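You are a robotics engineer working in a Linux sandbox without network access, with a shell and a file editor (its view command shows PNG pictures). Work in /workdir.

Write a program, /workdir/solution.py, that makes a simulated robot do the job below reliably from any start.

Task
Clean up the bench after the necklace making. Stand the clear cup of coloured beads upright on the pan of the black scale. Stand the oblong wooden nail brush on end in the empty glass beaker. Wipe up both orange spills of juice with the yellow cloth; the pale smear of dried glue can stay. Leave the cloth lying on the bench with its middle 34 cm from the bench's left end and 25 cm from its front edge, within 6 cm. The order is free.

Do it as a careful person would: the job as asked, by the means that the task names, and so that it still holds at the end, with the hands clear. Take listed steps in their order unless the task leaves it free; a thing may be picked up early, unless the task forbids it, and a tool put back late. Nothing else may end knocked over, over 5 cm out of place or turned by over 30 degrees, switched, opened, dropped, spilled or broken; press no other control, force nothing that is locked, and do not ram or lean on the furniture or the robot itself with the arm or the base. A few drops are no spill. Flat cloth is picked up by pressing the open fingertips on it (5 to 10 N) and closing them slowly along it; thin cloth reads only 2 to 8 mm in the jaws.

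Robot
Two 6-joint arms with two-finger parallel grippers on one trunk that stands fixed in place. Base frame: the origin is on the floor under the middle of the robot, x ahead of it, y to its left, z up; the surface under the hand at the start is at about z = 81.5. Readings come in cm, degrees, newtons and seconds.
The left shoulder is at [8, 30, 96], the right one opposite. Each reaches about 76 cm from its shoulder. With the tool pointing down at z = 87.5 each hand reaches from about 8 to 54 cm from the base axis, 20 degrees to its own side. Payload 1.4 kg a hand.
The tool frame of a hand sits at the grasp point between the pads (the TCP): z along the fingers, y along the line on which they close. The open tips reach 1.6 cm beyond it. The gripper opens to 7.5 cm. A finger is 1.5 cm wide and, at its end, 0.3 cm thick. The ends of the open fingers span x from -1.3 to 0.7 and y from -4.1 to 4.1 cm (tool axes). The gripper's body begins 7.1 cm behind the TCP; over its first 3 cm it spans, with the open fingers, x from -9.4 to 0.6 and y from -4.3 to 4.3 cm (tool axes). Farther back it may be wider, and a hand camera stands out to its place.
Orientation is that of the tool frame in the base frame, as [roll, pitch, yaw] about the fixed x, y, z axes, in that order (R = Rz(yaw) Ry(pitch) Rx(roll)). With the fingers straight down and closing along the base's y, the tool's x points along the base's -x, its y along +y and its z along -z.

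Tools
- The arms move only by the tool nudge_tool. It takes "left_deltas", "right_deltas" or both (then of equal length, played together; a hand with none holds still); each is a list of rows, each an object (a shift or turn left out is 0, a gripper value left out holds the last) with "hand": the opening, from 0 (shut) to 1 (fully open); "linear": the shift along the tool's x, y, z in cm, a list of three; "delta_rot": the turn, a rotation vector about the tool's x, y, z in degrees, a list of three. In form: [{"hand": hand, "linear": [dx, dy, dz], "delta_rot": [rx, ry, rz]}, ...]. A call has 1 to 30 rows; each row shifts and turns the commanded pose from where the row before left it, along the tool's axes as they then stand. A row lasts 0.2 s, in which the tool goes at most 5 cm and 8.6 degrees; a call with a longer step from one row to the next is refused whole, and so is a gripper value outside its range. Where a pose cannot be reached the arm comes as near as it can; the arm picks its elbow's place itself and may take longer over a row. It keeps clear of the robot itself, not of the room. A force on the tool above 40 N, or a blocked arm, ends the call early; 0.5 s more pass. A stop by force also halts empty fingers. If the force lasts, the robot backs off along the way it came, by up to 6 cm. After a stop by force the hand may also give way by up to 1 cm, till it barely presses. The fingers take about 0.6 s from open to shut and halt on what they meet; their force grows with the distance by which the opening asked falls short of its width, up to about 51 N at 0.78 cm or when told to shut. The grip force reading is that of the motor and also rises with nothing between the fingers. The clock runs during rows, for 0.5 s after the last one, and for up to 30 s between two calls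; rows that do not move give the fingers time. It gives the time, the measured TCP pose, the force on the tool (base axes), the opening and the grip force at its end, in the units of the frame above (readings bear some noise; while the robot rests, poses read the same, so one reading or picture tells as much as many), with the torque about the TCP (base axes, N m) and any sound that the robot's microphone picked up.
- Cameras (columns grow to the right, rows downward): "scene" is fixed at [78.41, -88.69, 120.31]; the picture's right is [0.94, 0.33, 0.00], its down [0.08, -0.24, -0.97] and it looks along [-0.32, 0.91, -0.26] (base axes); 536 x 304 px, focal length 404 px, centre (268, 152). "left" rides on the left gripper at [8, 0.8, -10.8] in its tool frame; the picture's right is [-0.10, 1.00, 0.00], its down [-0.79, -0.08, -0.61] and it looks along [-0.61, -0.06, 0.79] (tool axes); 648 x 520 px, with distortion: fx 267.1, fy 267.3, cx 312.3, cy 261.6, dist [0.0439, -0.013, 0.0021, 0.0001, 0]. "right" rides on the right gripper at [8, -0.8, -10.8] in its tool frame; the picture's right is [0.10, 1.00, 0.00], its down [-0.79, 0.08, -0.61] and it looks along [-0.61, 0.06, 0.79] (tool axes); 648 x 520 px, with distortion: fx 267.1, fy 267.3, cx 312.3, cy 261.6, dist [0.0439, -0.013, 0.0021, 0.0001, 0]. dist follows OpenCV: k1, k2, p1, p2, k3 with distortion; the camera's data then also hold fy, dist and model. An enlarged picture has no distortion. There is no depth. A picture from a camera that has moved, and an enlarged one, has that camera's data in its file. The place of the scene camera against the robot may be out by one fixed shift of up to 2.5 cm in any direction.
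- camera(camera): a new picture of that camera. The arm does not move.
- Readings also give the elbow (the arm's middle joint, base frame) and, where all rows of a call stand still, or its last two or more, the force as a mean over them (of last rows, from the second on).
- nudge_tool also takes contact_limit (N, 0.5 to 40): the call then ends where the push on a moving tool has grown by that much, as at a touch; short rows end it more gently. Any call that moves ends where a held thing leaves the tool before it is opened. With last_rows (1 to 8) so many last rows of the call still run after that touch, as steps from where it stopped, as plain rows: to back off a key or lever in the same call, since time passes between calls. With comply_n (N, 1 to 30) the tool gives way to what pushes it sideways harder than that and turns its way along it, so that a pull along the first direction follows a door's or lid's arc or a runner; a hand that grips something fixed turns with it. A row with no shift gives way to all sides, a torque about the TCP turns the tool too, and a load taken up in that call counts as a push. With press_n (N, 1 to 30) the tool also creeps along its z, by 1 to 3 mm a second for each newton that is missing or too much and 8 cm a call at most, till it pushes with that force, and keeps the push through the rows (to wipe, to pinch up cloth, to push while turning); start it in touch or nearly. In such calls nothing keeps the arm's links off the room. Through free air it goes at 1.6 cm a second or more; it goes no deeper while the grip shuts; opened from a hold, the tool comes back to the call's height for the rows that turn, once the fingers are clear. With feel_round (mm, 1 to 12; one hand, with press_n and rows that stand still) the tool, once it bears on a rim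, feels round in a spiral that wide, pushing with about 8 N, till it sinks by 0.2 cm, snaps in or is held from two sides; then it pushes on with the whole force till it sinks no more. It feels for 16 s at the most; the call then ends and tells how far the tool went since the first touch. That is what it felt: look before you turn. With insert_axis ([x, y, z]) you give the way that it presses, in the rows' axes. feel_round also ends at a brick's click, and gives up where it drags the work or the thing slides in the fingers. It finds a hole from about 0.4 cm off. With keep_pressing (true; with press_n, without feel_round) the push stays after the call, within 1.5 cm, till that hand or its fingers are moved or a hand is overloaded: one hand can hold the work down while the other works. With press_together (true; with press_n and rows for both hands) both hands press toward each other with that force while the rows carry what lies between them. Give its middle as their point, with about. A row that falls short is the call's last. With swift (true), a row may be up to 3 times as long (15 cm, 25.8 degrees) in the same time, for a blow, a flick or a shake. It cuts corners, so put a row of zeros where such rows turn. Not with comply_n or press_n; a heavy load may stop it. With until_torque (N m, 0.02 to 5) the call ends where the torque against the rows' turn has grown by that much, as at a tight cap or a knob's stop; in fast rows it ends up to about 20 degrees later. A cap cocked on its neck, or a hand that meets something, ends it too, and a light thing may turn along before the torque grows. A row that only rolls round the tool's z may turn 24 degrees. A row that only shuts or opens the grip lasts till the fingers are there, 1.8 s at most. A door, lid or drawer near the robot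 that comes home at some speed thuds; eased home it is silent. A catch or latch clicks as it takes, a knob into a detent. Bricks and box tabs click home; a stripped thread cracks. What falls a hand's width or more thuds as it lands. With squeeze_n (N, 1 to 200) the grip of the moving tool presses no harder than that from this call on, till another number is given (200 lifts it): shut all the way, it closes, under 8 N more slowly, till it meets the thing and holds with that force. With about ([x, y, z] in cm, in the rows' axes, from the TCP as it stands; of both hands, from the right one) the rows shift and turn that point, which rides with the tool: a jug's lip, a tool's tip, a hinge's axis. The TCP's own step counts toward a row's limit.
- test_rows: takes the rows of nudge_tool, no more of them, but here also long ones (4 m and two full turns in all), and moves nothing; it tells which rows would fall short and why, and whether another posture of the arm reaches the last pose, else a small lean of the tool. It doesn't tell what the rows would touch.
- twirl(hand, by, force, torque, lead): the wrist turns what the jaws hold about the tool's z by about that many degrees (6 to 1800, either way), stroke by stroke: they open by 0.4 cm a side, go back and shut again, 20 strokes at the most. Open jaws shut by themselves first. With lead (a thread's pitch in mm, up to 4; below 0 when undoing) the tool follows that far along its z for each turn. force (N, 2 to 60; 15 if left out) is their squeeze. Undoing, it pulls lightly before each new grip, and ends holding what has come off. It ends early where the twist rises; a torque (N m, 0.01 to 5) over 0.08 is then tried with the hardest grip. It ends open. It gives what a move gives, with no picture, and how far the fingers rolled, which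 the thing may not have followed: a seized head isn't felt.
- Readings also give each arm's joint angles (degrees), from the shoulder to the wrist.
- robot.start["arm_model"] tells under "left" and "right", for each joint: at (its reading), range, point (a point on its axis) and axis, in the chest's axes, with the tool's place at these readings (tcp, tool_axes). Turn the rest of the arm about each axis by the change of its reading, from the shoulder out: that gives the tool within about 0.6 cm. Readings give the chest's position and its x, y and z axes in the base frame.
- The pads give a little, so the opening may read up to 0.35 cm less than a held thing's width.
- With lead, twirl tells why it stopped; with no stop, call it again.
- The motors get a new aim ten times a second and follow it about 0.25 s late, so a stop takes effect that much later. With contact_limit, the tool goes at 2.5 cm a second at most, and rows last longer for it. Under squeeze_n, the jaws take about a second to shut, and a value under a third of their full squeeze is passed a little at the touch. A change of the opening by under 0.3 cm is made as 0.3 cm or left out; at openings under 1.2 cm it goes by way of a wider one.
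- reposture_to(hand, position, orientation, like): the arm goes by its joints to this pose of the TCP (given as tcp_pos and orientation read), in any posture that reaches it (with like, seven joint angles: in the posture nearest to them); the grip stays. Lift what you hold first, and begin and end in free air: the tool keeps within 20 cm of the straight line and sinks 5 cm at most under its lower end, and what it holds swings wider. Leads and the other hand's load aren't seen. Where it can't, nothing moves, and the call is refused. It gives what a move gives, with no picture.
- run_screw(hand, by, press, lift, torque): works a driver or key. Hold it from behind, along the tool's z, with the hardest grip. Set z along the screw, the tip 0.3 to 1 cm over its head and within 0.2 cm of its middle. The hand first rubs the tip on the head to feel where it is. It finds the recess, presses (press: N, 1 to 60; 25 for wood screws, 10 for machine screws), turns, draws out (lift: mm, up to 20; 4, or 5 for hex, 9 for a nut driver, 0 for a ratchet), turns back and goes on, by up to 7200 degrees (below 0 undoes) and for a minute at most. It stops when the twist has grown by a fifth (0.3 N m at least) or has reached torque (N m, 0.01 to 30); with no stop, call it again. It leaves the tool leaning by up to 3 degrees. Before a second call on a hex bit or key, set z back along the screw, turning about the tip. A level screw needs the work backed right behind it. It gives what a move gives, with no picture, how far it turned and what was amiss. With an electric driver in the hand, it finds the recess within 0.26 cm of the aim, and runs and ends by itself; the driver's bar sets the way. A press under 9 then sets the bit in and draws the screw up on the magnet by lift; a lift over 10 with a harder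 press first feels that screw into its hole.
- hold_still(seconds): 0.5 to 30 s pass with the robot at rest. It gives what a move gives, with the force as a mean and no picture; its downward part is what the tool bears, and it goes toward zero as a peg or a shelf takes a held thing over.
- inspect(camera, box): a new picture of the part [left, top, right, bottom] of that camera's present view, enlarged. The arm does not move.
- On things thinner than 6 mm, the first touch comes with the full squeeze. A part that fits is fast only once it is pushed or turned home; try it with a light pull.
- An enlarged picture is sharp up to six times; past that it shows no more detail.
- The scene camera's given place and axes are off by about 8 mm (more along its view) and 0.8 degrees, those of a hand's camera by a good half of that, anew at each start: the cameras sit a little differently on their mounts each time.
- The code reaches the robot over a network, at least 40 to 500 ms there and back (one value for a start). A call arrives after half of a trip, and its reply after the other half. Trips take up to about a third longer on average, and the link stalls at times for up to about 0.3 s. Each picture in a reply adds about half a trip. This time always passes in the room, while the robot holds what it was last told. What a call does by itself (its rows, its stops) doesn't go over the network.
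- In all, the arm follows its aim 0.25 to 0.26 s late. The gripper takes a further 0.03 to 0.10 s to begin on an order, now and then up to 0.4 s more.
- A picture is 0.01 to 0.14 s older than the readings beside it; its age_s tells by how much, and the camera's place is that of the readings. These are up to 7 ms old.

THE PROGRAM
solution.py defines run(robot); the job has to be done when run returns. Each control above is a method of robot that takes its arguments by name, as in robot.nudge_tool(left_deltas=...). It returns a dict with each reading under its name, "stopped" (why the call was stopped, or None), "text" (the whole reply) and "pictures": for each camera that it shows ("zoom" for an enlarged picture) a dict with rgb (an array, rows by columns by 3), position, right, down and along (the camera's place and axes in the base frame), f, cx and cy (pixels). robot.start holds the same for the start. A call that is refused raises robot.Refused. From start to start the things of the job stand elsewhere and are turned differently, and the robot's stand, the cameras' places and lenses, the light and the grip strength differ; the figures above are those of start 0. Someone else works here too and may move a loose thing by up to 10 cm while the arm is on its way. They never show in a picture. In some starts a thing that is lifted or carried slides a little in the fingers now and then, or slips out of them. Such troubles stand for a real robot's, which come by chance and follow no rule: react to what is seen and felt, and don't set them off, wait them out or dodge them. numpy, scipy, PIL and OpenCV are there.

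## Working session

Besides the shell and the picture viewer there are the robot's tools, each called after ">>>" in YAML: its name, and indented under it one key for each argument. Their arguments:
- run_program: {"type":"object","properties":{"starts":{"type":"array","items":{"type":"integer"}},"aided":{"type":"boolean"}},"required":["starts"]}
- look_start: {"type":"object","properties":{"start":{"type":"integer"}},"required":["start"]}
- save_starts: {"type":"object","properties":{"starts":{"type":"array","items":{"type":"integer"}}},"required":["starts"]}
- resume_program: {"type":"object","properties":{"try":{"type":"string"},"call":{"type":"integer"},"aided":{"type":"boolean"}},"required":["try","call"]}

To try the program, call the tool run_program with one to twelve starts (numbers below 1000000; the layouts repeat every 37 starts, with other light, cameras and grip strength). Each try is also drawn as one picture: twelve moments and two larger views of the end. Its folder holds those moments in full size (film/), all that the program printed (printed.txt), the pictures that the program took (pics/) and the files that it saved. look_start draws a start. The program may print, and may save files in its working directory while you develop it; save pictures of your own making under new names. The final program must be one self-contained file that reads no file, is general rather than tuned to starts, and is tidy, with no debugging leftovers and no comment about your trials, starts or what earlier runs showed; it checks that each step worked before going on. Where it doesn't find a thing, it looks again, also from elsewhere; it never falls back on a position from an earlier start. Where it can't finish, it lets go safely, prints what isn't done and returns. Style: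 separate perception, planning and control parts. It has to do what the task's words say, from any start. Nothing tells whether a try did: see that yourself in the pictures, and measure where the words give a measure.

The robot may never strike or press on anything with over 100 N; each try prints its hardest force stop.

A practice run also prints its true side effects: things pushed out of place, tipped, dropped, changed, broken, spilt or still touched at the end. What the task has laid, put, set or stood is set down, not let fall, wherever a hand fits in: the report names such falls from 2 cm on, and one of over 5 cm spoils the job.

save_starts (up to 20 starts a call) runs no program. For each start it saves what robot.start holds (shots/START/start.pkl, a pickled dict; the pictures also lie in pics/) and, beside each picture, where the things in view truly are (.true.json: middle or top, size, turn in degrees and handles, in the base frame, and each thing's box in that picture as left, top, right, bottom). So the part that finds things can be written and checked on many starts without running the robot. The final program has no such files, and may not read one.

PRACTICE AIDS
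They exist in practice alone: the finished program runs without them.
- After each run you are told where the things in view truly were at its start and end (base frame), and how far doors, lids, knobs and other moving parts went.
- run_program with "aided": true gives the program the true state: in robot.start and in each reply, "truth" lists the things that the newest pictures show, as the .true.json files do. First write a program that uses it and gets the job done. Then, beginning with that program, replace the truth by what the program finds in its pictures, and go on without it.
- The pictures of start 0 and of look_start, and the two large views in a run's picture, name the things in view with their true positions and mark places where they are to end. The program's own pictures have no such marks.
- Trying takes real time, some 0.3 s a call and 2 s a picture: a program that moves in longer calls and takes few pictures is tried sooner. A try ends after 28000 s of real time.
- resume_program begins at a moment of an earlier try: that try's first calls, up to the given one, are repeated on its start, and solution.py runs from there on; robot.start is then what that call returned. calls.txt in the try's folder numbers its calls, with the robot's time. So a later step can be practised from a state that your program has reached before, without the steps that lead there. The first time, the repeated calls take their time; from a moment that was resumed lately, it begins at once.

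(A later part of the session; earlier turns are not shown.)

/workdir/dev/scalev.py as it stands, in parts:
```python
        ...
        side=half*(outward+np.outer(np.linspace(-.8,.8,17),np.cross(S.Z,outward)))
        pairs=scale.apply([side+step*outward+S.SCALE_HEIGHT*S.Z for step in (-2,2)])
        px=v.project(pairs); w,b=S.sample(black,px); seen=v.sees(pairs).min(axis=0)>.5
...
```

>>> run_program:
  starts: [74,75,84,89,101,106,108,109,110,134]

```text
start 74: the program ran to its end; ended at 398 s after 202 calls; force stops 0; side effects: none; picture: runs/026_start74/film.png
truly, at the start (base frame, cm): bead cup middle [40.4, -26.8, 85.8], turned -80.0 degrees; kitchen scale pan top [61.8, -23.0, 83.3], turned -90.0 degrees; nail brush middle [46.6, 30.0, 83.2], turned -78.0 degrees; lab beaker middle [27.5, -17.4, 86.2], turned -173.0 degrees; cleaning cloth middle [56.2, 5.8, 81.6], its own corners [[43.9, 18.4, 81.6], [43.5, -5.5, 81.7], [67.7, -6.2, 81.6], [68.1, 17.7, 81.6]], 100% lying open; long workbench top [56.0, -45.0, 81.5], turned -90.0 degrees; index card middle [32.0, 27.0, 81.6], turned -90.0 degrees; rubber stamp middle [53.0, 30.0, 85.4], turned -90.0 degrees; battery tester middle [57.0, -60.0, 82.9], turned -98.0 degrees; plywood offcut middle [52.0, -34.0, 81.8], turned -40.0 degrees; ink pad middle [70.0, 26.0, 82.3], turned -90.0 degrees; left spring contact middle [61.1, -43.2, 84.1], slid to -0.0 (shut 0.0, open 0.4); battery tray middle [56.0, -74.0, 82.4], turned -90.0 degrees; kitchen scale tare button middle [51.4, -28.5, 83.4], slid to -0.0 (shut 0.0, open 0.2); rechargeable battery middle [56.0, -78.2, 82.6], turned 0.0 degrees; battery charger middle [66.0, -45.0, 82.9], turned -90.0 degrees
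truly, at the end (base frame, cm): bead cup middle [60.8, -23.0, 87.6], turned -107.0 degrees; kitchen scale pan top [61.8, -23.0, 83.3], turned -90.0 degrees; nail brush middle [27.7, -17.0, 86.6], turned 122.0 degrees; lab beaker middle [27.5, -17.4, 86.2], turned -172.0 degrees; cleaning cloth middle [45.8, 6.9, 82.3], its own corners [[41.6, 11.7, 82.1], [39.2, 4.1, 81.8], [50.3, -1.3, 81.6], [51.1, 13.7, 81.6]], 29% lying open; index card middle [32.0, 27.0, 81.6], turned -90.0 degrees; tester spring contact middle [52.1, -59.3, 84.1], slid to -0.0 (shut 0.0, open 0.4); plywood offcut middle [52.0, -34.0, 81.8], turned -40.0 degrees; battery tester middle [57.0, -60.0, 82.9], turned -98.0 degrees; rubber stamp middle [53.0, 30.0, 85.4], turned -90.0 degrees; kitchen scale tare button middle [51.4, -28.5, 83.4], slid to -0.0 (shut 0.0, open 0.2); test key middle [59.2, -60.3, 84.4], slid to -0.0 (shut 0.0, open 0.2); rechargeable battery middle [56.0, -70.2, 82.6], turned 0.0 degrees; left spring contact middle [61.1, -43.2, 84.1], slid to -0.0 (shut 0.0, open 0.4)
truly, parts that move: left spring contact slides from 0 (shut) to 4 (open) mm: -0 at the start, -0 to -0 on the way, -0 at the end; kitchen scale tare button slides from 0 (shut) to 2 (open) mm: -0 at the start, -0 to -0 on the way, -0 at the end; test key slides from 0 (shut) to 2 (open) mm: -0 at the start, -0 to -0 on the way, -0 at the end; right spring contact slides from 0 (shut) to 4 (open) mm: -0 at the start, -0 to -0 on the way, -0 at the end; charger switch turns from -12 (shut) to 12 (open) degrees: -12 at the start, -12 to -12 on the way, -12 at the end; tester spring contact slides from 0 (shut) to 4 (open) mm: -0 at the start, -0 to -0 on the way, -0 at the end

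start 75: the program ran to its end; ended at 363 s after 179 calls; force stops 0; side effects: none; picture: runs/026_start75/film.png
truly, at the start (base frame, cm): bead cup middle [40.9, 15.2, 85.8], turned -125.0 degrees; kitchen scale pan top [61.8, 7.0, 83.3], turned -90.0 degrees; nail brush middle [45.9, 55.5, 83.2], turned 55.0 degrees; lab beaker middle [24.6, 16.5, 86.2], turned -31.0 degrees; cleaning cloth middle [56.2, 35.8, 81.6], its own corners [[43.9, 48.4, 81.6], [43.5, 24.5, 81.7], [67.7, 23.8, 81.6], [68.1, 47.7, 81.6]], 100% lying open; tester spring contact middle [52.1, -29.3, 84.1], slid to -0.0 (shut 0.0, open 0.4); battery tester middle [57.0, -30.0, 82.9], turned -98.0 degrees; battery tray middle [56.0, -44.0, 82.4], turned -90.0 degrees; rechargeable battery middle [56.0, -48.2, 82.6], turned 0.0 degrees; left spring contact middle [61.1, -13.2, 84.1], slid to -0.0 (shut 0.0, open 0.4); index card middle [32.0, 57.0, 81.6], turned -90.0 degrees; plywood offcut middle [52.0, -4.0, 81.8], turned -40.0 degrees; battery charger middle [66.0, -15.0, 82.9], turned -90.0 degrees; kitchen scale tare button middle [51.4, 1.5, 83.4], slid to -0.0 (shut 0.0, open 0.2); kitchen scale middle [60.0, 7.0, 82.4], turned -90.0 degrees; failed print middle [61.0, -53.0, 82.3], turned -90.0 degrees
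truly, at the end (base frame, cm): bead cup middle [60.7, 6.9, 87.6], turned -113.0 degrees; kitchen scale pan top [61.8, 7.0, 83.3], turned -90.0 degrees; lab beaker middle [24.5, 16.5, 86.2], turned -32.0 degrees; cleaning cloth middle [45.1, 35.2, 82.5], its own corners [[41.1, 36.4, 83.5], [40.0, 38.8, 81.6], [39.6, 27.3, 81.6], [50.7, 42.1, 81.6]], 27% lying open; long workbench top [56.0, -15.0, 81.5], turned -90.0 degrees; index card middle [31.9, 57.0, 81.6], turned -91.0 degrees; cross screwdriver middle [50.0, -63.0, 83.0], turned -84.0 degrees; rubber stamp middle [53.0, 60.0, 85.4], turned -90.0 degrees; battery tray middle [56.0, -44.0, 82.4], turned -90.0 degrees; tester spring contact middle [52.1, -29.3, 84.1], slid to -0.0 (shut 0.0, open 0.4)
truly, parts that move: tester spring contact slides from 0 (shut) to 4 (open) mm: -0 at the start, -0 to -0 on the way, -0 at the end; left spring contact slides from 0 (shut) to 4 (open) mm: -0 at the start, -0 to -0 on the way, -0 at the end; kitchen scale tare button slides from 0 (shut) to 2 (open) mm: -0 at the start, -0 to -0 on the way, -0 at the end; charger switch turns from -12 (shut) to 12 (open) degrees: -12 at the start, -12 to -12 on the way, -12 at the end; test key slides from 0 (shut) to 2 (open) mm: -0 at the start, -0 to -0 on the way, -0 at the end; right spring contact slides from 0 (shut) to 4 (open) mm: -0 at the start, -0 to -0 on the way, -0 at the end; tools drawer slides from 0 (shut) to 350 (open) mm: 0 at the start, 0 to 0 on the way, 0 at the end

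start 84: the program ran to its end; ended at 371 s after 205 calls; force stops 0; side effects: none; picture: runs/026_start84/film.png
truly, at the start (base frame, cm): bead cup middle [36.0, -39.2, 85.8], turned -159.0 degrees; kitchen scale pan top [61.8, -38.0, 83.3], turned -90.0 degrees; nail brush middle [43.7, 8.1, 83.2], turned -40.0 degrees; lab beaker middle [23.6, -21.3, 86.2], turned -75.0 degrees; cleaning cloth middle [56.2, -9.2, 81.6], its own corners [[43.9, 3.4, 81.6], [43.5, -20.5, 81.7], [67.7, -21.2, 81.6], [68.1, 2.7, 81.6]], 100% lying open; long workbench top [56.0, -60.0, 81.5], turned -90.0 degrees; rubber stamp middle [53.0, 15.0, 85.4], turned -90.0 degrees; index card middle [32.0, 12.0, 81.6], turned -90.0 degrees; kitchen scale middle [60.0, -38.0, 82.4], turned -90.0 degrees; plywood offcut middle [52.0, -49.0, 81.8], turned -40.0 degrees; plywood offcut middle [73.0, -27.0, 81.8], turned -110.0 degrees; ink pad middle [70.0, 11.0, 82.3], turned -90.0 degrees; left spring contact middle [61.1, -58.2, 84.1], slid to -0.0 (shut 0.0, open 0.4); right spring contact middle [61.1, -61.8, 84.1], slid to -0.0 (shut 0.0, open 0.4); battery charger middle [66.0, -60.0, 82.9], turned -90.0 degrees; charger switch middle [69.5, -62.7, 84.6], turned to -12.0 degrees (shut -12.0, open 12.0)
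truly, at the end (base frame, cm): bead cup middle [60.9, -37.9, 87.6], turned 178.0 degrees; kitchen scale pan top [61.8, -38.0, 83.3], turned -90.0 degrees; nail brush middle [23.6, -20.7, 86.6], turned 107.0 degrees; lab beaker middle [23.7, -21.3, 86.2], turned -76.0 degrees; cleaning cloth middle [44.8, -10.9, 82.5], its own corners [[44.0, -10.3, 86.2], [42.7, -17.1, 82.4], [52.4, -16.2, 81.6], [36.3, -2.8, 81.6]], 26% lying open; long workbench top [56.0, -60.0, 81.5], turned -90.0 degrees; plywood offcut middle [52.0, -49.0, 81.8], turned -40.0 degrees; index card middle [32.0, 12.0, 81.6], turned -90.0 degrees
truly, parts that move: left spring contact slides from 0 (shut) to 4 (open) mm: -0 at the start, -0 to -0 on the way, -0 at the end; right spring contact slides from 0 (shut) to 4 (open) mm: -0 at the start, -0 to -0 on the way, -0 at the end; charger switch turns from -12 (shut) to 12 (open) degrees: -12 at the start, -12 to -12 on the way, -12 at the end; kitchen scale tare button slides from 0 (shut) to 2 (open) mm: -0 at the start, -0 to -0 on the way, -0 at the end; tester spring contact slides from 0 (shut) to 4 (open) mm: -0 at the start, -0 to -0 on the way, -0 at the end; test key slides from 0 (shut) to 2 (open) mm: -0 at the start, -0 to -0 on the way, -0 at the end

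start 89: the program ran to its end; ended at 371 s after 189 calls; force stops 0; side effects: none; picture: runs/026_start89/film.png
truly, at the start (base frame, cm): bead cup middle [42.8, -35.1, 85.8], turned -179.0 degrees; kitchen scale pan top [61.8, -33.0, 83.3], turned -90.0 degrees; nail brush middle [43.1, 23.2, 83.2], turned 144.0 degrees; lab beaker middle [23.6, -18.3, 86.2], turned 64.0 degrees; cleaning cloth middle [56.2, -4.2, 81.6], its own corners [[43.9, 8.4, 81.6], [43.5, -15.5, 81.7], [67.7, -16.2, 81.6], [68.1, 7.7, 81.6]], 100% lying open; index card middle [32.0, 17.0, 81.6], turned -90.0 degrees; rubber stamp middle [53.0, 20.0, 85.4], turned -90.0 degrees; plywood offcut middle [52.0, -44.0, 81.8], turned -40.0 degrees; kitchen scale tare button middle [51.4, -38.5, 83.4], slid to -0.0 (shut 0.0, open 0.2); ink pad middle [70.0, 16.0, 82.3], turned -90.0 degrees; battery tray middle [56.0, -84.0, 82.4], turned -90.0 degrees; rechargeable battery middle [56.0, -84.2, 82.6], turned 0.0 degrees; kitchen scale middle [60.0, -33.0, 82.4], turned -90.0 degrees; rechargeable battery middle [56.0, -88.2, 82.6], turned 0.0 degrees
truly, at the end (base frame, cm): bead cup middle [60.7, -33.1, 87.6], turned 161.0 degrees; kitchen scale pan top [61.8, -33.0, 83.3], turned -90.0 degrees; nail brush middle [23.2, -18.0, 86.6], turned -87.0 degrees; lab beaker middle [23.4, -18.3, 86.2], turned 65.0 degrees; cleaning cloth middle [45.7, -5.8, 82.5], its own corners [[41.6, -4.2, 82.6], [39.7, -2.7, 82.5], [40.4, -12.0, 81.6], [49.1, 1.0, 81.6]], 26% lying open; long workbench top [56.0, -55.0, 81.5], turned -90.0 degrees; plywood offcut middle [52.0, -44.0, 81.8], turned -40.0 degrees; kitchen scale tare button middle [51.4, -38.5, 83.4], slid to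 -0.0 (shut 0.0, open 0.2); tester spring contact middle [52.1, -69.3, 84.1], slid to -0.0 (shut 0.0, open 0.4); index card middle [30.1, 17.4, 81.6], turned -106.0 degrees
truly, parts that move: kitchen scale tare button slides from 0 (shut) to 2 (open) mm: -0 at the start, -0 to -0 on the way, -0 at the end; tester spring contact slides from 0 (shut) to 4 (open) mm: -0 at the start, -0 to -0 on the way, -0 at the end; right spring contact slides from 0 (shut) to 4 (open) mm: -0 at the start, -0 to -0 on the way, -0 at the end; left spring contact slides from 0 (shut) to 4 (open) mm: -0 at the start, -0 to -0 on the way, -0 at the end; charger switch turns from -12 (shut) to 12 (open) degrees: -12 at the start, -12 to -12 on the way, -12 at the end; test key slides from 0 (shut) to 2 (open) mm: -0 at the start, -0 to -0 on the way, -0 at the end

start 101: the program ran to its end; ended at 340 s after 177 calls; force stops 0; side effects: none; picture: runs/026_start101/film.png
truly, at the start (base frame, cm): bead cup middle [36.2, -23.3, 85.8], turned 164.0 degrees; kitchen scale pan top [61.8, -23.0, 83.3], turned -90.0 degrees; nail brush middle [45.9, 26.6, 83.2], turned -54.0 degrees; lab beaker middle [27.4, -12.0, 86.2], turned 129.0 degrees; cleaning cloth middle [56.2, 5.8, 81.6], its own corners [[43.9, 18.4, 81.6], [43.5, -5.5, 81.7], [67.7, -6.2, 81.6], [68.1, 17.7, 81.6]], 100% lying open; long workbench top [56.0, -45.0, 81.5], turned -90.0 degrees; kitchen scale tare button middle [51.4, -28.5, 83.4], slid to -0.0 (shut 0.0, open 0.2); plywood offcut middle [52.0, -34.0, 81.8], turned -40.0 degrees; index card middle [32.0, 27.0, 81.6], turned -90.0 degrees; kitchen scale middle [60.0, -23.0, 82.4], turned -90.0 degrees; rubber stamp middle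 [53.0, 30.0, 85.4], turned -90.0 degrees; right spring contact middle [61.1, -46.8, 84.1], slid to -0.0 (shut 0.0, open 0.4); battery charger middle [66.0, -45.0, 82.9], turned -90.0 degrees; charger switch middle [69.5, -47.7, 84.6], turned to -12.0 degrees (shut -12.0, open 12.0); ink pad middle [70.0, 26.0, 82.3], turned -90.0 degrees; plywood offcut middle [73.0, -12.0, 81.8], turned -110.0 degrees
truly, at the end (base frame, cm): bead cup middle [60.4, -22.4, 87.6], turned 129.0 degrees; kitchen scale pan top [61.8, -23.0, 83.3], turned -90.0 degrees; nail brush middle [27.4, -11.8, 86.6], turned 111.0 degrees; lab beaker middle [27.4, -12.0, 86.2], turned 129.0 degrees; cleaning cloth middle [43.4, 5.4, 82.6], its own corners [[43.3, 10.2, 81.9], [35.3, 6.1, 82.1], [40.5, -3.8, 81.6], [51.2, 10.2, 81.6]], 27% lying open; long workbench top [56.0, -45.0, 81.5], turned -90.0 degrees; index card middle [32.0, 27.0, 81.6], turned -90.0 degrees; plywood offcut middle [52.0, -34.0, 81.8], turned -40.0 degrees; battery tester middle [57.0, -60.0, 82.9], turned -98.0 degrees; kitchen scale tare button middle [51.4, -28.5, 83.4], slid to -0.0 (shut 0.0, open 0.2); rubber stamp middle [53.0, 30.0, 85.4], turned -90.0 degrees; test key middle [59.2, -60.3, 84.4], slid to -0.0 (shut 0.0, open 0.2); rechargeable battery middle [56.0, -70.2, 82.6], turned 0.0 degrees
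truly, parts that move: kitchen scale tare button slides from 0 (shut) to 2 (open) mm: -0 at the start, -0 to -0 on the way, -0 at the end; right spring contact slides from 0 (shut) to 4 (open) mm: -0 at the start, -0 to -0 on the way, -0 at the end; charger switch turns from -12 (shut) to 12 (open) degrees: -12 at the start, -12 to -12 on the way, -12 at the end; test key slides from 0 (shut) to 2 (open) mm: -0 at the start, -0 to -0 on the way, -0 at the end; left spring contact slides from 0 (shut) to 4 (open) mm: -0 at the start, -0 to -0 on the way, -0 at the end; tester spring contact slides from 0 (shut) to 4 (open) mm: -0 at the start, -0 to -0 on the way, -0 at the end

start 106: the program ran to its end; ended at 351 s after 167 calls; force stops 0; side effects: none; picture: runs/026_start106/film.png
truly, at the start (base frame, cm): bead cup middle [39.1, -23.3, 85.8], turned 86.0 degrees; kitchen scale pan top [61.8, -38.0, 83.3], turned -90.0 degrees; nail brush middle [42.4, 11.8, 83.2], turned -37.0 degrees; lab beaker middle [31.6, -21.2, 86.2], turned -48.0 degrees; cleaning cloth middle [56.2, -9.2, 81.6], its own corners [[43.9, 3.4, 81.6], [43.5, -20.5, 81.7], [67.7, -21.2, 81.6], [68.1, 2.7, 81.6]], 100% lying open; long workbench top [56.0, -60.0, 81.5], turned -90.0 degrees; kitchen scale middle [60.0, -38.0, 82.4], turned -90.0 degrees; kitchen scale tare button middle [51.4, -43.5, 83.4], slid to -0.0 (shut 0.0, open 0.2); plywood offcut middle [52.0, -49.0, 81.8], turned -40.0 degrees; rubber stamp middle [53.0, 15.0, 85.4], turned -90.0 degrees; index card middle [32.0, 12.0, 81.6], turned -90.0 degrees; plywood offcut middle [73.0, -27.0, 81.8], turned -110.0 degrees; battery charger middle [66.0, -60.0, 82.9], turned -90.0 degrees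; ink pad middle [70.0, 11.0, 82.3], turned -90.0 degrees; charger switch middle [69.5, -62.7, 84.6], turned to -12.0 degrees (shut -12.0, open 12.0)
truly, at the end (base frame, cm): bead cup middle [60.8, -38.1, 87.6], turned 42.0 degrees; kitchen scale pan top [61.8, -38.0, 83.3], turned -90.0 degrees; nail brush middle [31.8, -21.5, 86.5], turned 115.0 degrees; lab beaker middle [31.5, -21.2, 86.2], turned -49.0 degrees; cleaning cloth middle [44.9, -7.7, 82.3], its own corners [[39.6, -9.4, 81.6], [39.6, -12.1, 82.4], [48.2, -17.2, 81.6], [46.5, 4.9, 81.6]], 36% lying open; long workbench top [56.0, -60.0, 81.5], turned -90.0 degrees; plywood offcut middle [52.0, -49.0, 81.8], turned -40.0 degrees
truly, parts that move: kitchen scale tare button slides from 0 (shut) to 2 (open) mm: -0 at the start, -0 to -0 on the way, -0 at the end; charger switch turns from -12 (shut) to 12 (open) degrees: -12 at the start, -12 to -12 on the way, -12 at the end; left spring contact slides from 0 (shut) to 4 (open) mm: -0 at the start, -0 to -0 on the way, -0 at the end; right spring contact slides from 0 (shut) to 4 (open) mm: -0 at the start, -0 to -0 on the way, -0 at the end; tester spring contact slides from 0 (shut) to 4 (open) mm: -0 at the start, -0 to -0 on the way, -0 at the end; test key slides from 0 (shut) to 2 (open) mm: -0 at the start, -0 to -0 on the way, -0 at the end

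start 108: the program ran to its end; ended at 330 s after 171 calls; force stops 0; side effects: none; picture: runs/026_start108/film.png
truly, at the start (base frame, cm): bead cup middle [40.0, -12.8, 85.8], turned 85.0 degrees; kitchen scale pan top [61.8, -23.0, 83.3], turned -90.0 degrees; nail brush middle [44.2, 24.4, 83.2], turned 91.0 degrees; lab beaker middle [31.4, -23.6, 86.2], turned -119.0 degrees; cleaning cloth middle [56.2, 5.8, 81.6], its own corners [[43.9, 18.4, 81.6], [43.5, -5.5, 81.7], [67.7, -6.2, 81.6], [68.1, 17.7, 81.6]], 100% lying open; long workbench top [56.0, -45.0, 81.5], turned -90.0 degrees; index card middle [32.0, 27.0, 81.6], turned -90.0 degrees; kitchen scale tare button middle [51.4, -28.5, 83.4], slid to -0.0 (shut 0.0, open 0.2); rubber stamp middle [53.0, 30.0, 85.4], turned -90.0 degrees; plywood offcut middle [52.0, -34.0, 81.8], turned -40.0 degrees; kitchen scale middle [60.0, -23.0, 82.4], turned -90.0 degrees; ink pad middle [70.0, 26.0, 82.3], turned -90.0 degrees; battery charger middle [66.0, -45.0, 82.9], turned -90.0 degrees; charger switch middle [69.5, -47.7, 84.6], turned to -12.0 degrees (shut -12.0, open 12.0); battery tester middle [57.0, -60.0, 82.9], turned -98.0 degrees; test key middle [59.2, -60.3, 84.4], slid to -0.0 (shut 0.0, open 0.2)
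truly, at the end (base frame, cm): bead cup middle [60.7, -23.0, 87.6], turned 82.0 degrees; kitchen scale pan top [61.8, -23.0, 83.3], turned -90.0 degrees; nail brush middle [31.5, -23.2, 86.6], turned -57.0 degrees; lab beaker middle [31.4, -23.6, 86.2], turned -119.0 degrees; cleaning cloth middle [46.5, 5.9, 82.5], its own corners [[41.7, 6.8, 82.2], [42.3, 8.1, 83.7], [36.0, 1.9, 81.6], [52.1, 8.3, 81.6]], 29% lying open; long workbench top [56.0, -45.0, 81.5], turned -90.0 degrees; index card middle [32.0, 27.0, 81.6], turned -90.0 degrees; plywood offcut middle [52.0, -34.0, 81.8], turned -40.0 degrees; battery tester middle [57.0, -60.0, 82.9], turned -98.0 degrees; kitchen scale tare button middle [51.4, -28.5, 83.4], slid to -0.0 (shut 0.0, open 0.2); rubber stamp middle [53.0, 30.0, 85.4], turned -90.0 degrees; test key middle [59.2, -60.3, 84.4], slid to -0.0 (shut 0.0, open 0.2); rechargeable battery middle [56.0, -70.2, 82.6], turned 0.0 degrees
truly, parts that move: kitchen scale tare button slides from 0 (shut) to 2 (open) mm: -0 at the start, -0 to -0 on the way, -0 at the end; charger switch turns from -12 (shut) to 12 (open) degrees: -12 at the start, -12 to -12 on the way, -12 at the end; test key slides from 0 (shut) to 2 (open) mm: -0 at the start, -0 to -0 on the way, -0 at the end; right spring contact slides from 0 (shut) to 4 (open) mm: -0 at the start, -0 to -0 on the way, -0 at the end; left spring contact slides from 0 (shut) to 4 (open) mm: -0 at the start, -0 to -0 on the way, -0 at the end; tester spring contact slides from 0 (shut) to 4 (open) mm: -0 at the start, -0 to -0 on the way, -0 at the end; tools drawer slides from 0 (shut) to 350 (open) mm: 0 at the start, 0 to 0 on the way, 0 at the end

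start 109: the program ran to its end; ended at 358 s after 190 calls; force stops 0; side effects: none; picture: runs/026_start109/film.png
truly, at the start (base frame, cm): bead cup middle [40.6, -32.6, 85.8], turned -73.0 degrees; kitchen scale pan top [61.8, -33.0, 83.3], turned -90.0 degrees; nail brush middle [42.9, 20.8, 83.2], turned -16.0 degrees; lab beaker middle [35.7, -18.9, 86.2], turned -15.0 degrees; cleaning cloth middle [56.2, -4.2, 81.6], its own corners [[43.9, 8.4, 81.6], [43.5, -15.5, 81.7], [67.7, -16.2, 81.6], [68.1, 7.7, 81.6]], 100% lying open; index card middle [32.0, 17.0, 81.6], turned -90.0 degrees; rubber stamp middle [53.0, 20.0, 85.4], turned -90.0 degrees; plywood offcut middle [52.0, -44.0, 81.8], turned -40.0 degrees; kitchen scale tare button middle [51.4, -38.5, 83.4], slid to -0.0 (shut 0.0, open 0.2); ink pad middle [70.0, 16.0, 82.3], turned -90.0 degrees; rechargeable battery middle [56.0, -80.2, 82.6], turned 0.0 degrees; battery charger middle [66.0, -55.0, 82.9], turned -90.0 degrees; battery tray middle [56.0, -84.0, 82.4], turned -90.0 degrees; rechargeable battery middle [56.0, -84.2, 82.6], turned 0.0 degrees; kitchen scale middle [60.0, -33.0, 82.4], turned -90.0 degrees; rechargeable battery middle [56.0, -88.2, 82.6], turned 0.0 degrees
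truly, at the end (base frame, cm): bead cup middle [60.0, -33.0, 87.6], turned -100.0 degrees; kitchen scale pan top [61.8, -33.0, 83.3], turned -90.0 degrees; nail brush middle [36.5, -19.2, 86.6], turned -58.0 degrees; lab beaker middle [35.9, -18.7, 86.2], turned -14.0 degrees; cleaning cloth middle [45.9, -3.7, 82.6], its own corners [[41.9, -3.0, 83.1], [37.1, -3.5, 81.8], [49.2, -12.7, 81.6], [47.2, 7.2, 84.7]], 31% lying open; long workbench top [56.0, -55.0, 81.5], turned -90.0 degrees; plywood offcut middle [52.0, -44.0, 81.8], turned -40.0 degrees; kitchen scale tare button middle [51.4, -38.5, 83.4], slid to -0.0 (shut 0.0, open 0.2); index card middle [32.0, 17.0, 81.6], turned -90.0 degrees
truly, parts that move: kitchen scale tare button slides from 0 (shut) to 2 (open) mm: -0 at the start, -0 to -0 on the way, -0 at the end; tester spring contact slides from 0 (shut) to 4 (open) mm: -0 at the start, -0 to -0 on the way, -0 at the end; left spring contact slides from 0 (shut) to 4 (open) mm: -0 at the start, -0 to -0 on the way, -0 at the end; right spring contact slides from 0 (shut) to 4 (open) mm: -0 at the start, -0 to -0 on the way, -0 at the end; charger switch turns from -12 (shut) to 12 (open) degrees: -12 at the start, -12 to -12 on the way, -12 at the end; test key slides from 0 (shut) to 2 (open) mm: -0 at the start, -0 to -0 on the way, -0 at the end

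start 110: the program ran to its end; ended at 365 s after 177 calls; force stops 0; side effects: none; picture: runs/026_start110/film.png
truly, at the start (base frame, cm): bead cup middle [40.5, -41.3, 85.8], turned -88.0 degrees; kitchen scale pan top [61.8, -38.0, 83.3], turned -90.0 degrees; nail brush middle [44.6, 19.9, 83.2], turned 94.0 degrees; lab beaker middle [33.0, -24.6, 86.2], turned 29.0 degrees; cleaning cloth middle [56.2, -9.2, 81.6], its own corners [[43.9, 3.4, 81.6], [43.5, -20.5, 81.7], [67.7, -21.2, 81.6], [68.1, 2.7, 81.6]], 100% lying open; long workbench top [56.0, -60.0, 81.5], turned -90.0 degrees; kitchen scale tare button middle [51.4, -43.5, 83.4], slid to -0.0 (shut 0.0, open 0.2); rubber stamp middle [53.0, 15.0, 85.4], turned -90.0 degrees; index card middle [32.0, 12.0, 81.6], turned -90.0 degrees; kitchen scale middle [60.0, -38.0, 82.4], turned -90.0 degrees; plywood offcut middle [52.0, -49.0, 81.8], turned -40.0 degrees; plywood offcut middle [73.0, -27.0, 81.8], turned -110.0 degrees; ink pad middle [70.0, 11.0, 82.3], turned -90.0 degrees; left spring contact middle [61.1, -58.2, 84.1], slid to -0.0 (shut 0.0, open 0.4); tools drawer middle [36.2, -7.0, 55.4], slid to 0.0 (shut 0.0, open 35.0); battery charger middle [66.0, -60.0, 82.9], turned -90.0 degrees
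truly, at the end (base frame, cm): bead cup middle [60.8, -38.5, 87.6], turned -115.0 degrees; kitchen scale pan top [61.8, -38.0, 83.3], turned -90.0 degrees; nail brush middle [33.2, -24.7, 86.6], turned -73.0 degrees; lab beaker middle [33.1, -24.5, 86.2], turned 30.0 degrees; cleaning cloth middle [46.3, -10.6, 82.5], its own corners [[42.4, -6.0, 81.7], [39.8, -5.9, 81.6], [42.6, -19.5, 81.6], [53.2, -2.8, 81.6]], 33% lying open; long workbench top [56.0, -60.0, 81.5], turned -90.0 degrees; plywood offcut middle [52.0, -49.0, 81.8], turned -40.0 degrees; tester spring contact middle [52.1, -74.3, 84.1], slid to -0.0 (shut 0.0, open 0.4)
truly, parts that move: kitchen scale tare button slides from 0 (shut) to 2 (open) mm: -0 at the start, -0 to -0 on the way, -0 at the end; left spring contact slides from 0 (shut) to 4 (open) mm: -0 at the start, -0 to -0 on the way, -0 at the end; tools drawer slides from 0 (shut) to 350 (open) mm: 0 at the start, 0 to 0 on the way, 0 at the end; charger switch turns from -12 (shut) to 12 (open) degrees: -12 at the start, -12 to -12 on the way, -12 at the end; test key slides from 0 (shut) to 2 (open) mm: -0 at the start, -0 to -0 on the way, -0 at the end; right spring contact slides from 0 (shut) to 4 (open) mm: -0 at the start, -0 to -0 on the way, -0 at the end; tester spring contact slides from 0 (shut) to 4 (open) mm: -0 at the start, -0 to -0 on the way, -0 at the end

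start 134: the program ran to its end; ended at 332 s after 179 calls; force stops 0; side effects: none; picture: runs/026_start134/film.png
truly, at the start (base frame, cm): bead cup middle [41.1, 1.8, 85.8], turned -106.0 degrees; kitchen scale pan top [66.8, 2.0, 83.3], turned -90.0 degrees; nail brush middle [45.2, 51.7, 83.2], turned 53.0 degrees; lab beaker middle [30.7, 15.0, 86.2], turned 98.0 degrees; cleaning cloth middle [61.2, 30.8, 81.6], its own corners [[48.9, 43.4, 81.6], [48.5, 19.5, 81.7], [72.7, 18.8, 81.6], [73.1, 42.7, 81.6]], 100% lying open; long workbench top [61.0, -20.0, 81.5], turned -90.0 degrees; index card middle [37.0, 52.0, 81.6], turned -90.0 degrees; battery tester middle [62.0, -35.0, 82.9], turned -98.0 degrees; plywood offcut middle [57.0, -9.0, 81.8], turned -40.0 degrees; rechargeable battery middle [61.0, -49.2, 82.6], turned 0.0 degrees; battery tray middle [61.0, -49.0, 82.4], turned -90.0 degrees; rubber stamp middle [58.0, 55.0, 85.4], turned -90.0 degrees; kitchen scale tare button middle [56.4, -3.5, 83.4], slid to -0.0 (shut 0.0, open 0.2); rechargeable battery middle [61.0, -53.2, 82.6], turned 0.0 degrees; battery charger middle [71.0, -20.0, 82.9], turned -90.0 degrees; charger switch middle [74.5, -22.7, 84.6], turned to -12.0 degrees (shut -12.0, open 12.0)
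truly, at the end (base frame, cm): bead cup middle [63.6, 1.1, 87.6], turned -156.0 degrees; nail brush middle [30.9, 15.6, 86.6], turned 118.0 degrees; lab beaker middle [30.8, 15.1, 86.2], turned 97.0 degrees; cleaning cloth middle [48.7, 29.8, 82.4], its own corners [[43.9, 31.6, 81.7], [41.8, 34.2, 81.6], [46.4, 20.6, 81.6], [53.9, 35.2, 82.3]], 27% lying open; long workbench top [61.0, -20.0, 81.5], turned -90.0 degrees; index card middle [37.0, 52.0, 81.6], turned -90.0 degrees; rubber stamp middle [58.0, 55.0, 85.4], turned -90.0 degrees; cross screwdriver middle [55.0, -68.0, 83.0], turned -84.0 degrees; rechargeable battery middle [61.0, -53.2, 82.6], turned 0.0 degrees; rechargeable battery middle [61.0, -49.2, 82.6], turned 0.0 degrees; battery tray middle [61.0, -49.0, 82.4], turned -90.0 degrees; rechargeable battery middle [61.0, -45.2, 82.6], turned 0.0 degrees
truly, parts that move: kitchen scale tare button slides from 0 (shut) to 2 (open) mm: -0 at the start, -0 to -0 on the way, -0 at the end; charger switch turns from -12 (shut) to 12 (open) degrees: -12 at the start, -12 to -12 on the way, -12 at the end; tester spring contact slides from 0 (shut) to 4 (open) mm: -0 at the start, -0 to -0 on the way, -0 at the end; right spring contact slides from 0 (shut) to 4 (open) mm: -0 at the start, -0 to -0 on the way, -0 at the end; test key slides from 0 (shut) to 2 (open) mm: -0 at the start, -0 to -0 on the way, -0 at the end; left spring contact slides from 0 (shut) to 4 (open) mm: -0 at the start, -0 to -0 on the way, -0 at the end
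```

```bash
cd /workdir && python3 dev/sum.py 026; python3 dev/endv.py $(for s in 74 75 84 89 101 106 108 109 110 134; do echo 026_start$s; done)
```

```text
026_start106 cg 0.49 16.2; bg 3.51 52.1; TURN; bg 3.5 52.3; rim 1.0; J 43.11 A556; pinch 0.27; J 0.14 A199; END 351s real 982 cpu 23
026_start74 cg 0.48 17.0; 
   !48 Looking again: the scale is not under the cup.
     cg 0.46 15.8; bg 3.5 51.2; rim 1.0; J 42.61 A559; pinch 0.23; J 0.18 A159; END 398s real 1152 cpu 29
026_start134 cg 0.82 10.2; 
   !57 Planning anew: the brush has moved.
     bg 3.53 51.2; TURN; bg 3.5 50.7; rim 1.0; J 42.75 A557; pinch 0.22; J 0.72 A210; pinch 0.42; J 0.0 A147; END 332s real 1504 cpu 32
026_start109 cg 0.48 18.3; bg 3.53 54.0; TURN; bg 3.5 53.8; rim 0.73; J 43.02 A558; pinch 0.22; J 0.9 A238; pinch 0.38; J 0.0 A161; END 358s real 1478 cpu 26
026_start108 cg 0.49 15.5; bg 3.51 45.7; rim 0.73; J 43.54 A554; pinch 0.2; J 0.81 A208; pinch 0.35; J 0.2 A173; END 329s real 1592 cpu 22
026_start89 cg 0.48 18.3; bg 3.54 55.1; TURN; bg 3.5 55.2; rim 0.63; J 43.49 A556; pinch 0.2; J 3.58 A206; pinch 0.31; J 0.11 A147; END 371s real 1564 cpu 25
026_start101 cg 0.46 17.6; 
   !61 Planning anew: the brush has moved.
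     bg 3.5 52.8; rim 1.0; J 42.86 A563; pinch 0.22; J 1.48 A214; pinch 0.26; J 0.0 A147; END 340s real 1589 cpu 27
026_start110 cg 0.45 17.6; 
   !60 Planning anew: the brush has moved.
     bg 3.49 52.2; rim 0.61; J 44.21 A563; pinch 0.58; J 0.43 A199; pinch 0.33; J 0.0 A174; END 364s real 1709 cpu 23
026_start75 cg 0.53 19.0; bg 3.53 45.3; TURN; bg 3.5 45.4; rim 0.67; J 42.95 A551; pinch 0.21; J 2.29 A176; pinch 0.53; J 0.0 A151; END 363s real 1761 cpu 30
026_start84 cg 0.5 17.4; bg 3.53 47.8; TURN; bg 3.49 45.9; rim 0.53; J 43.16 A550; pinch 0.22; J 0.67 A198; pinch 0.4; J 0.0 A156; pinch 0.65; J 0.0 A132; END 371s real 1709 cpu 25
```

View /workdir/view/a.png

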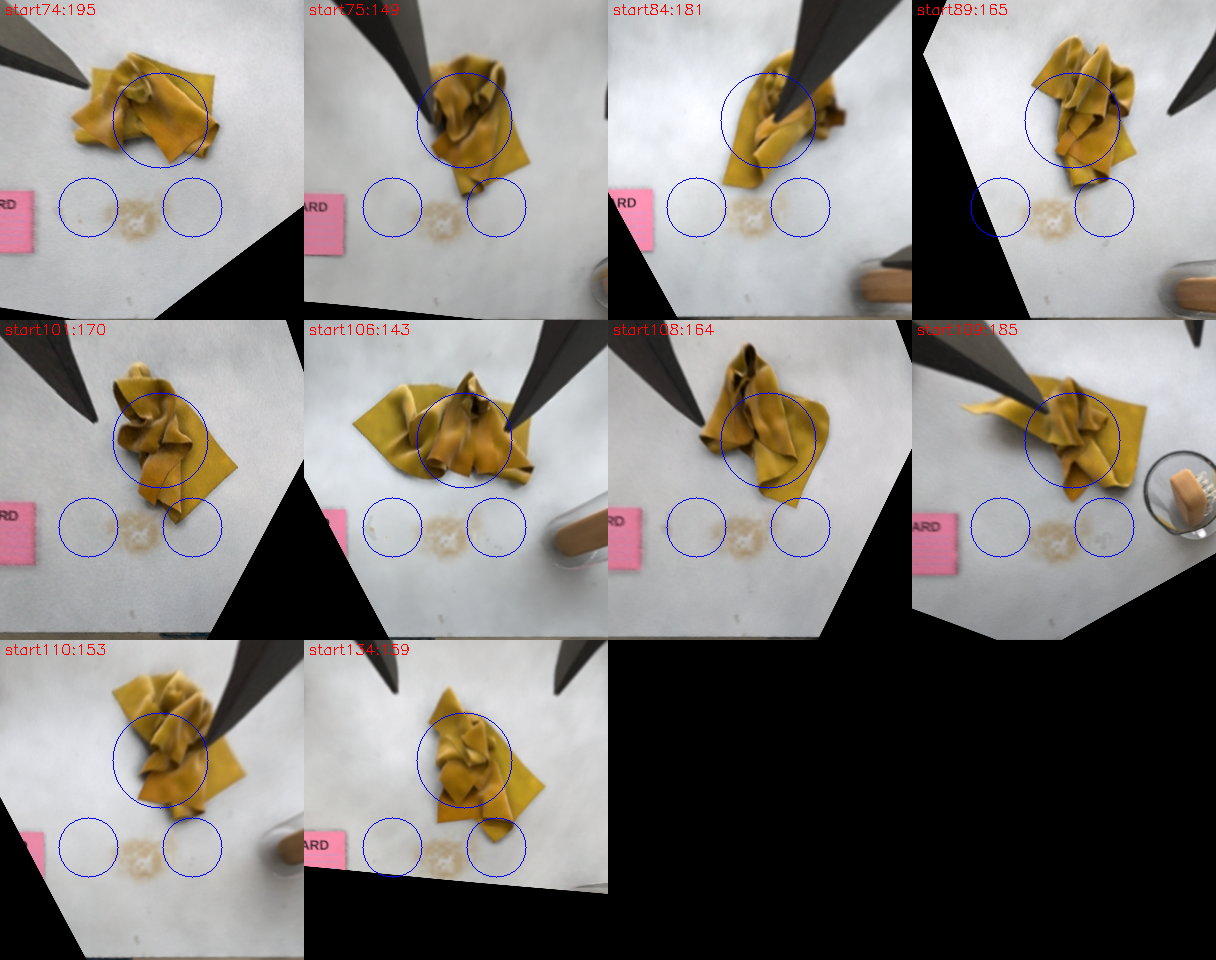

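```bash
cd /workdir && sed -i 's/for step in (-2,2)/for step in (-3,3)/' dev/scalev.py && python3 dev/scalev.py 026_start74:48; head -12 runs/026_start74/out.txt | cut -c1-200; grep -n "def beaker_is_at" -A14 src/p2b_finders.py; cat dev/cardv.py
```

```text
026_start74:48 [1. 0. 0.] 10 [1.  0.6 0.9 0.9 1.  1.  1.  1.  1.  1. ] [1. 1. 1. 1. 1. 1. 1. 1. 1. 1.]
026_start74:48 [0. 1. 0.] 12 [1. 1. 1. 1. 1. 1. 1. 1. 1. 1. 1. 1.] [0. 0. 0. 0. 0. 0. 0. 0. 0. 0. 0. 0.]
026_start74:48 [-1. -0. -0.] 0 [] []
026_start74:48 [-0. -1. -0.] 15 [1. 1. 1. 1. 1. 1. 1. 1. 1. 1. 1. 1. 1. 1. 1.] [0.2 0.2 0.  0.  0.  0.  0.  0.  0.  0.  0.  0.  0.  0.  0. ]
[20 33s] left [-0.23  0.    0.    0.39 -0.19  2.4 ] [-0.49 -0.04  0.9 ] [135. 142. 146.]
[36 56s] right [-0.06  0.    0.   -0.65  0.11  0.76] [-0.17 -0.14  0.27] [188. 197. 200.]
[36 56s] scale [ 56.68 -23.51  81.5 ] 16
[36 56s] cup [ 40.31 -26.7   81.5 ] 16
[36 56s] cloth [55.97  5.96 81.5 ] 16
[36 56s] beaker [ 27.31 -17.11  90.83] 16
[36 56s] survey: in beaker False brush (array([46.71, 30.07, 83.2 ]), array([-0.21,  0.98,  0.  ]), array([0., 0., 1.])) stamp [53.2 30.4 81.5] card [32.24 27.12 81.5 ]
[36 56s] cup plan right 1.3 short [-0.3  -0.03  1.8 ]
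[39 66s] cup [ 40.65 -26.55  81.5 ] 1
[42 70s] cup [ 40.5  -26.66  81.5 ] 1
[44 77s] cup grip 0.48 17.0
[48 87s] Looking again: the scale is not under the cup.
288:def beaker_is_at(view, beaker):
289-    """Whether the part of the rim that should be in view shows as a dark line."""
290-    *_, found = match_outline(view, log_value(view), beaker + BEAKER_RIM, 0.6, dark_line)
291-    return len(found) < 6 or found.mean() > 0.42
292-
293-
294-def shows_wood_in(views, beaker):
295-    """Whether the views agree that the end of something wooden stands within the beaker's rim."""
296-    grid = Grid.around(beaker, BEAKER_RADIUS, 0.2)
297-    wood, _ = top_view(clearest(views, beaker, 4, 4), is_orange, grid, beaker[2] - 0.8)
298-    end = local_mean(wood, np.linalg.norm(grid.offsets(0.8), axis=-1) < 0.8)
299-    return end[level_distance(grid.points(0), beaker) < BEAKER_RADIUS - 0.7].max() > 0.7
300-
301-
302-BRUSH_WOOD = rounded_block(BRUSH_LENGTH, BRUSH_WIDTH, BRUSH_HEIGHT / 2 - BRUSH_BLOCK,
"""cardv.py RUN : top views round the card in each picture that shows it"""
import sys,warnings; sys.path.insert(0,'/workdir/dev'); warnings.simplefilter('ignore')
from load import *
S=parts(); run=sys.argv[1]; n=int(run.split('start')[1]); sh=shift(n)
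M,V=calibrated(S,run); A=sorted(V['left']+V['right'],key=lambda v:v.call)
g=S.Grid(np.array([20,0])+sh[:2],np.array([56,40])+sh[:2],.2); P=g.points(81.5); ims=[]
for v in A:
    if v.sees(np.array([[32,y,81.5] for y in (21,24,27,30,33)])+sh).mean()<.5 or v.call<int(sys.argv[2]): continue
    im=(S.sample(v.balanced,v.project(P))*190).clip(0,255).astype(np.uint8)[::-1,::-1,::-1].copy()
    cv2.rectangle(im,(int((40-33.4)*5),int((56-35.8)*5)),(int((40-20.6)*5),int((56-28.2)*5)),(255,0,0),1)
    cv2.putText(im,f'{v.call}',(4,14),0,.5,(0,0,255),1); ims.append(im)
while len(ims)%6: ims.append(np.zeros_like(ims[0]))
cv2.imwrite('/workdir/view/a.png',np.vstack([np.hstack(ims[i:i+6]) for i in range(0,len(ims),6)]))
```

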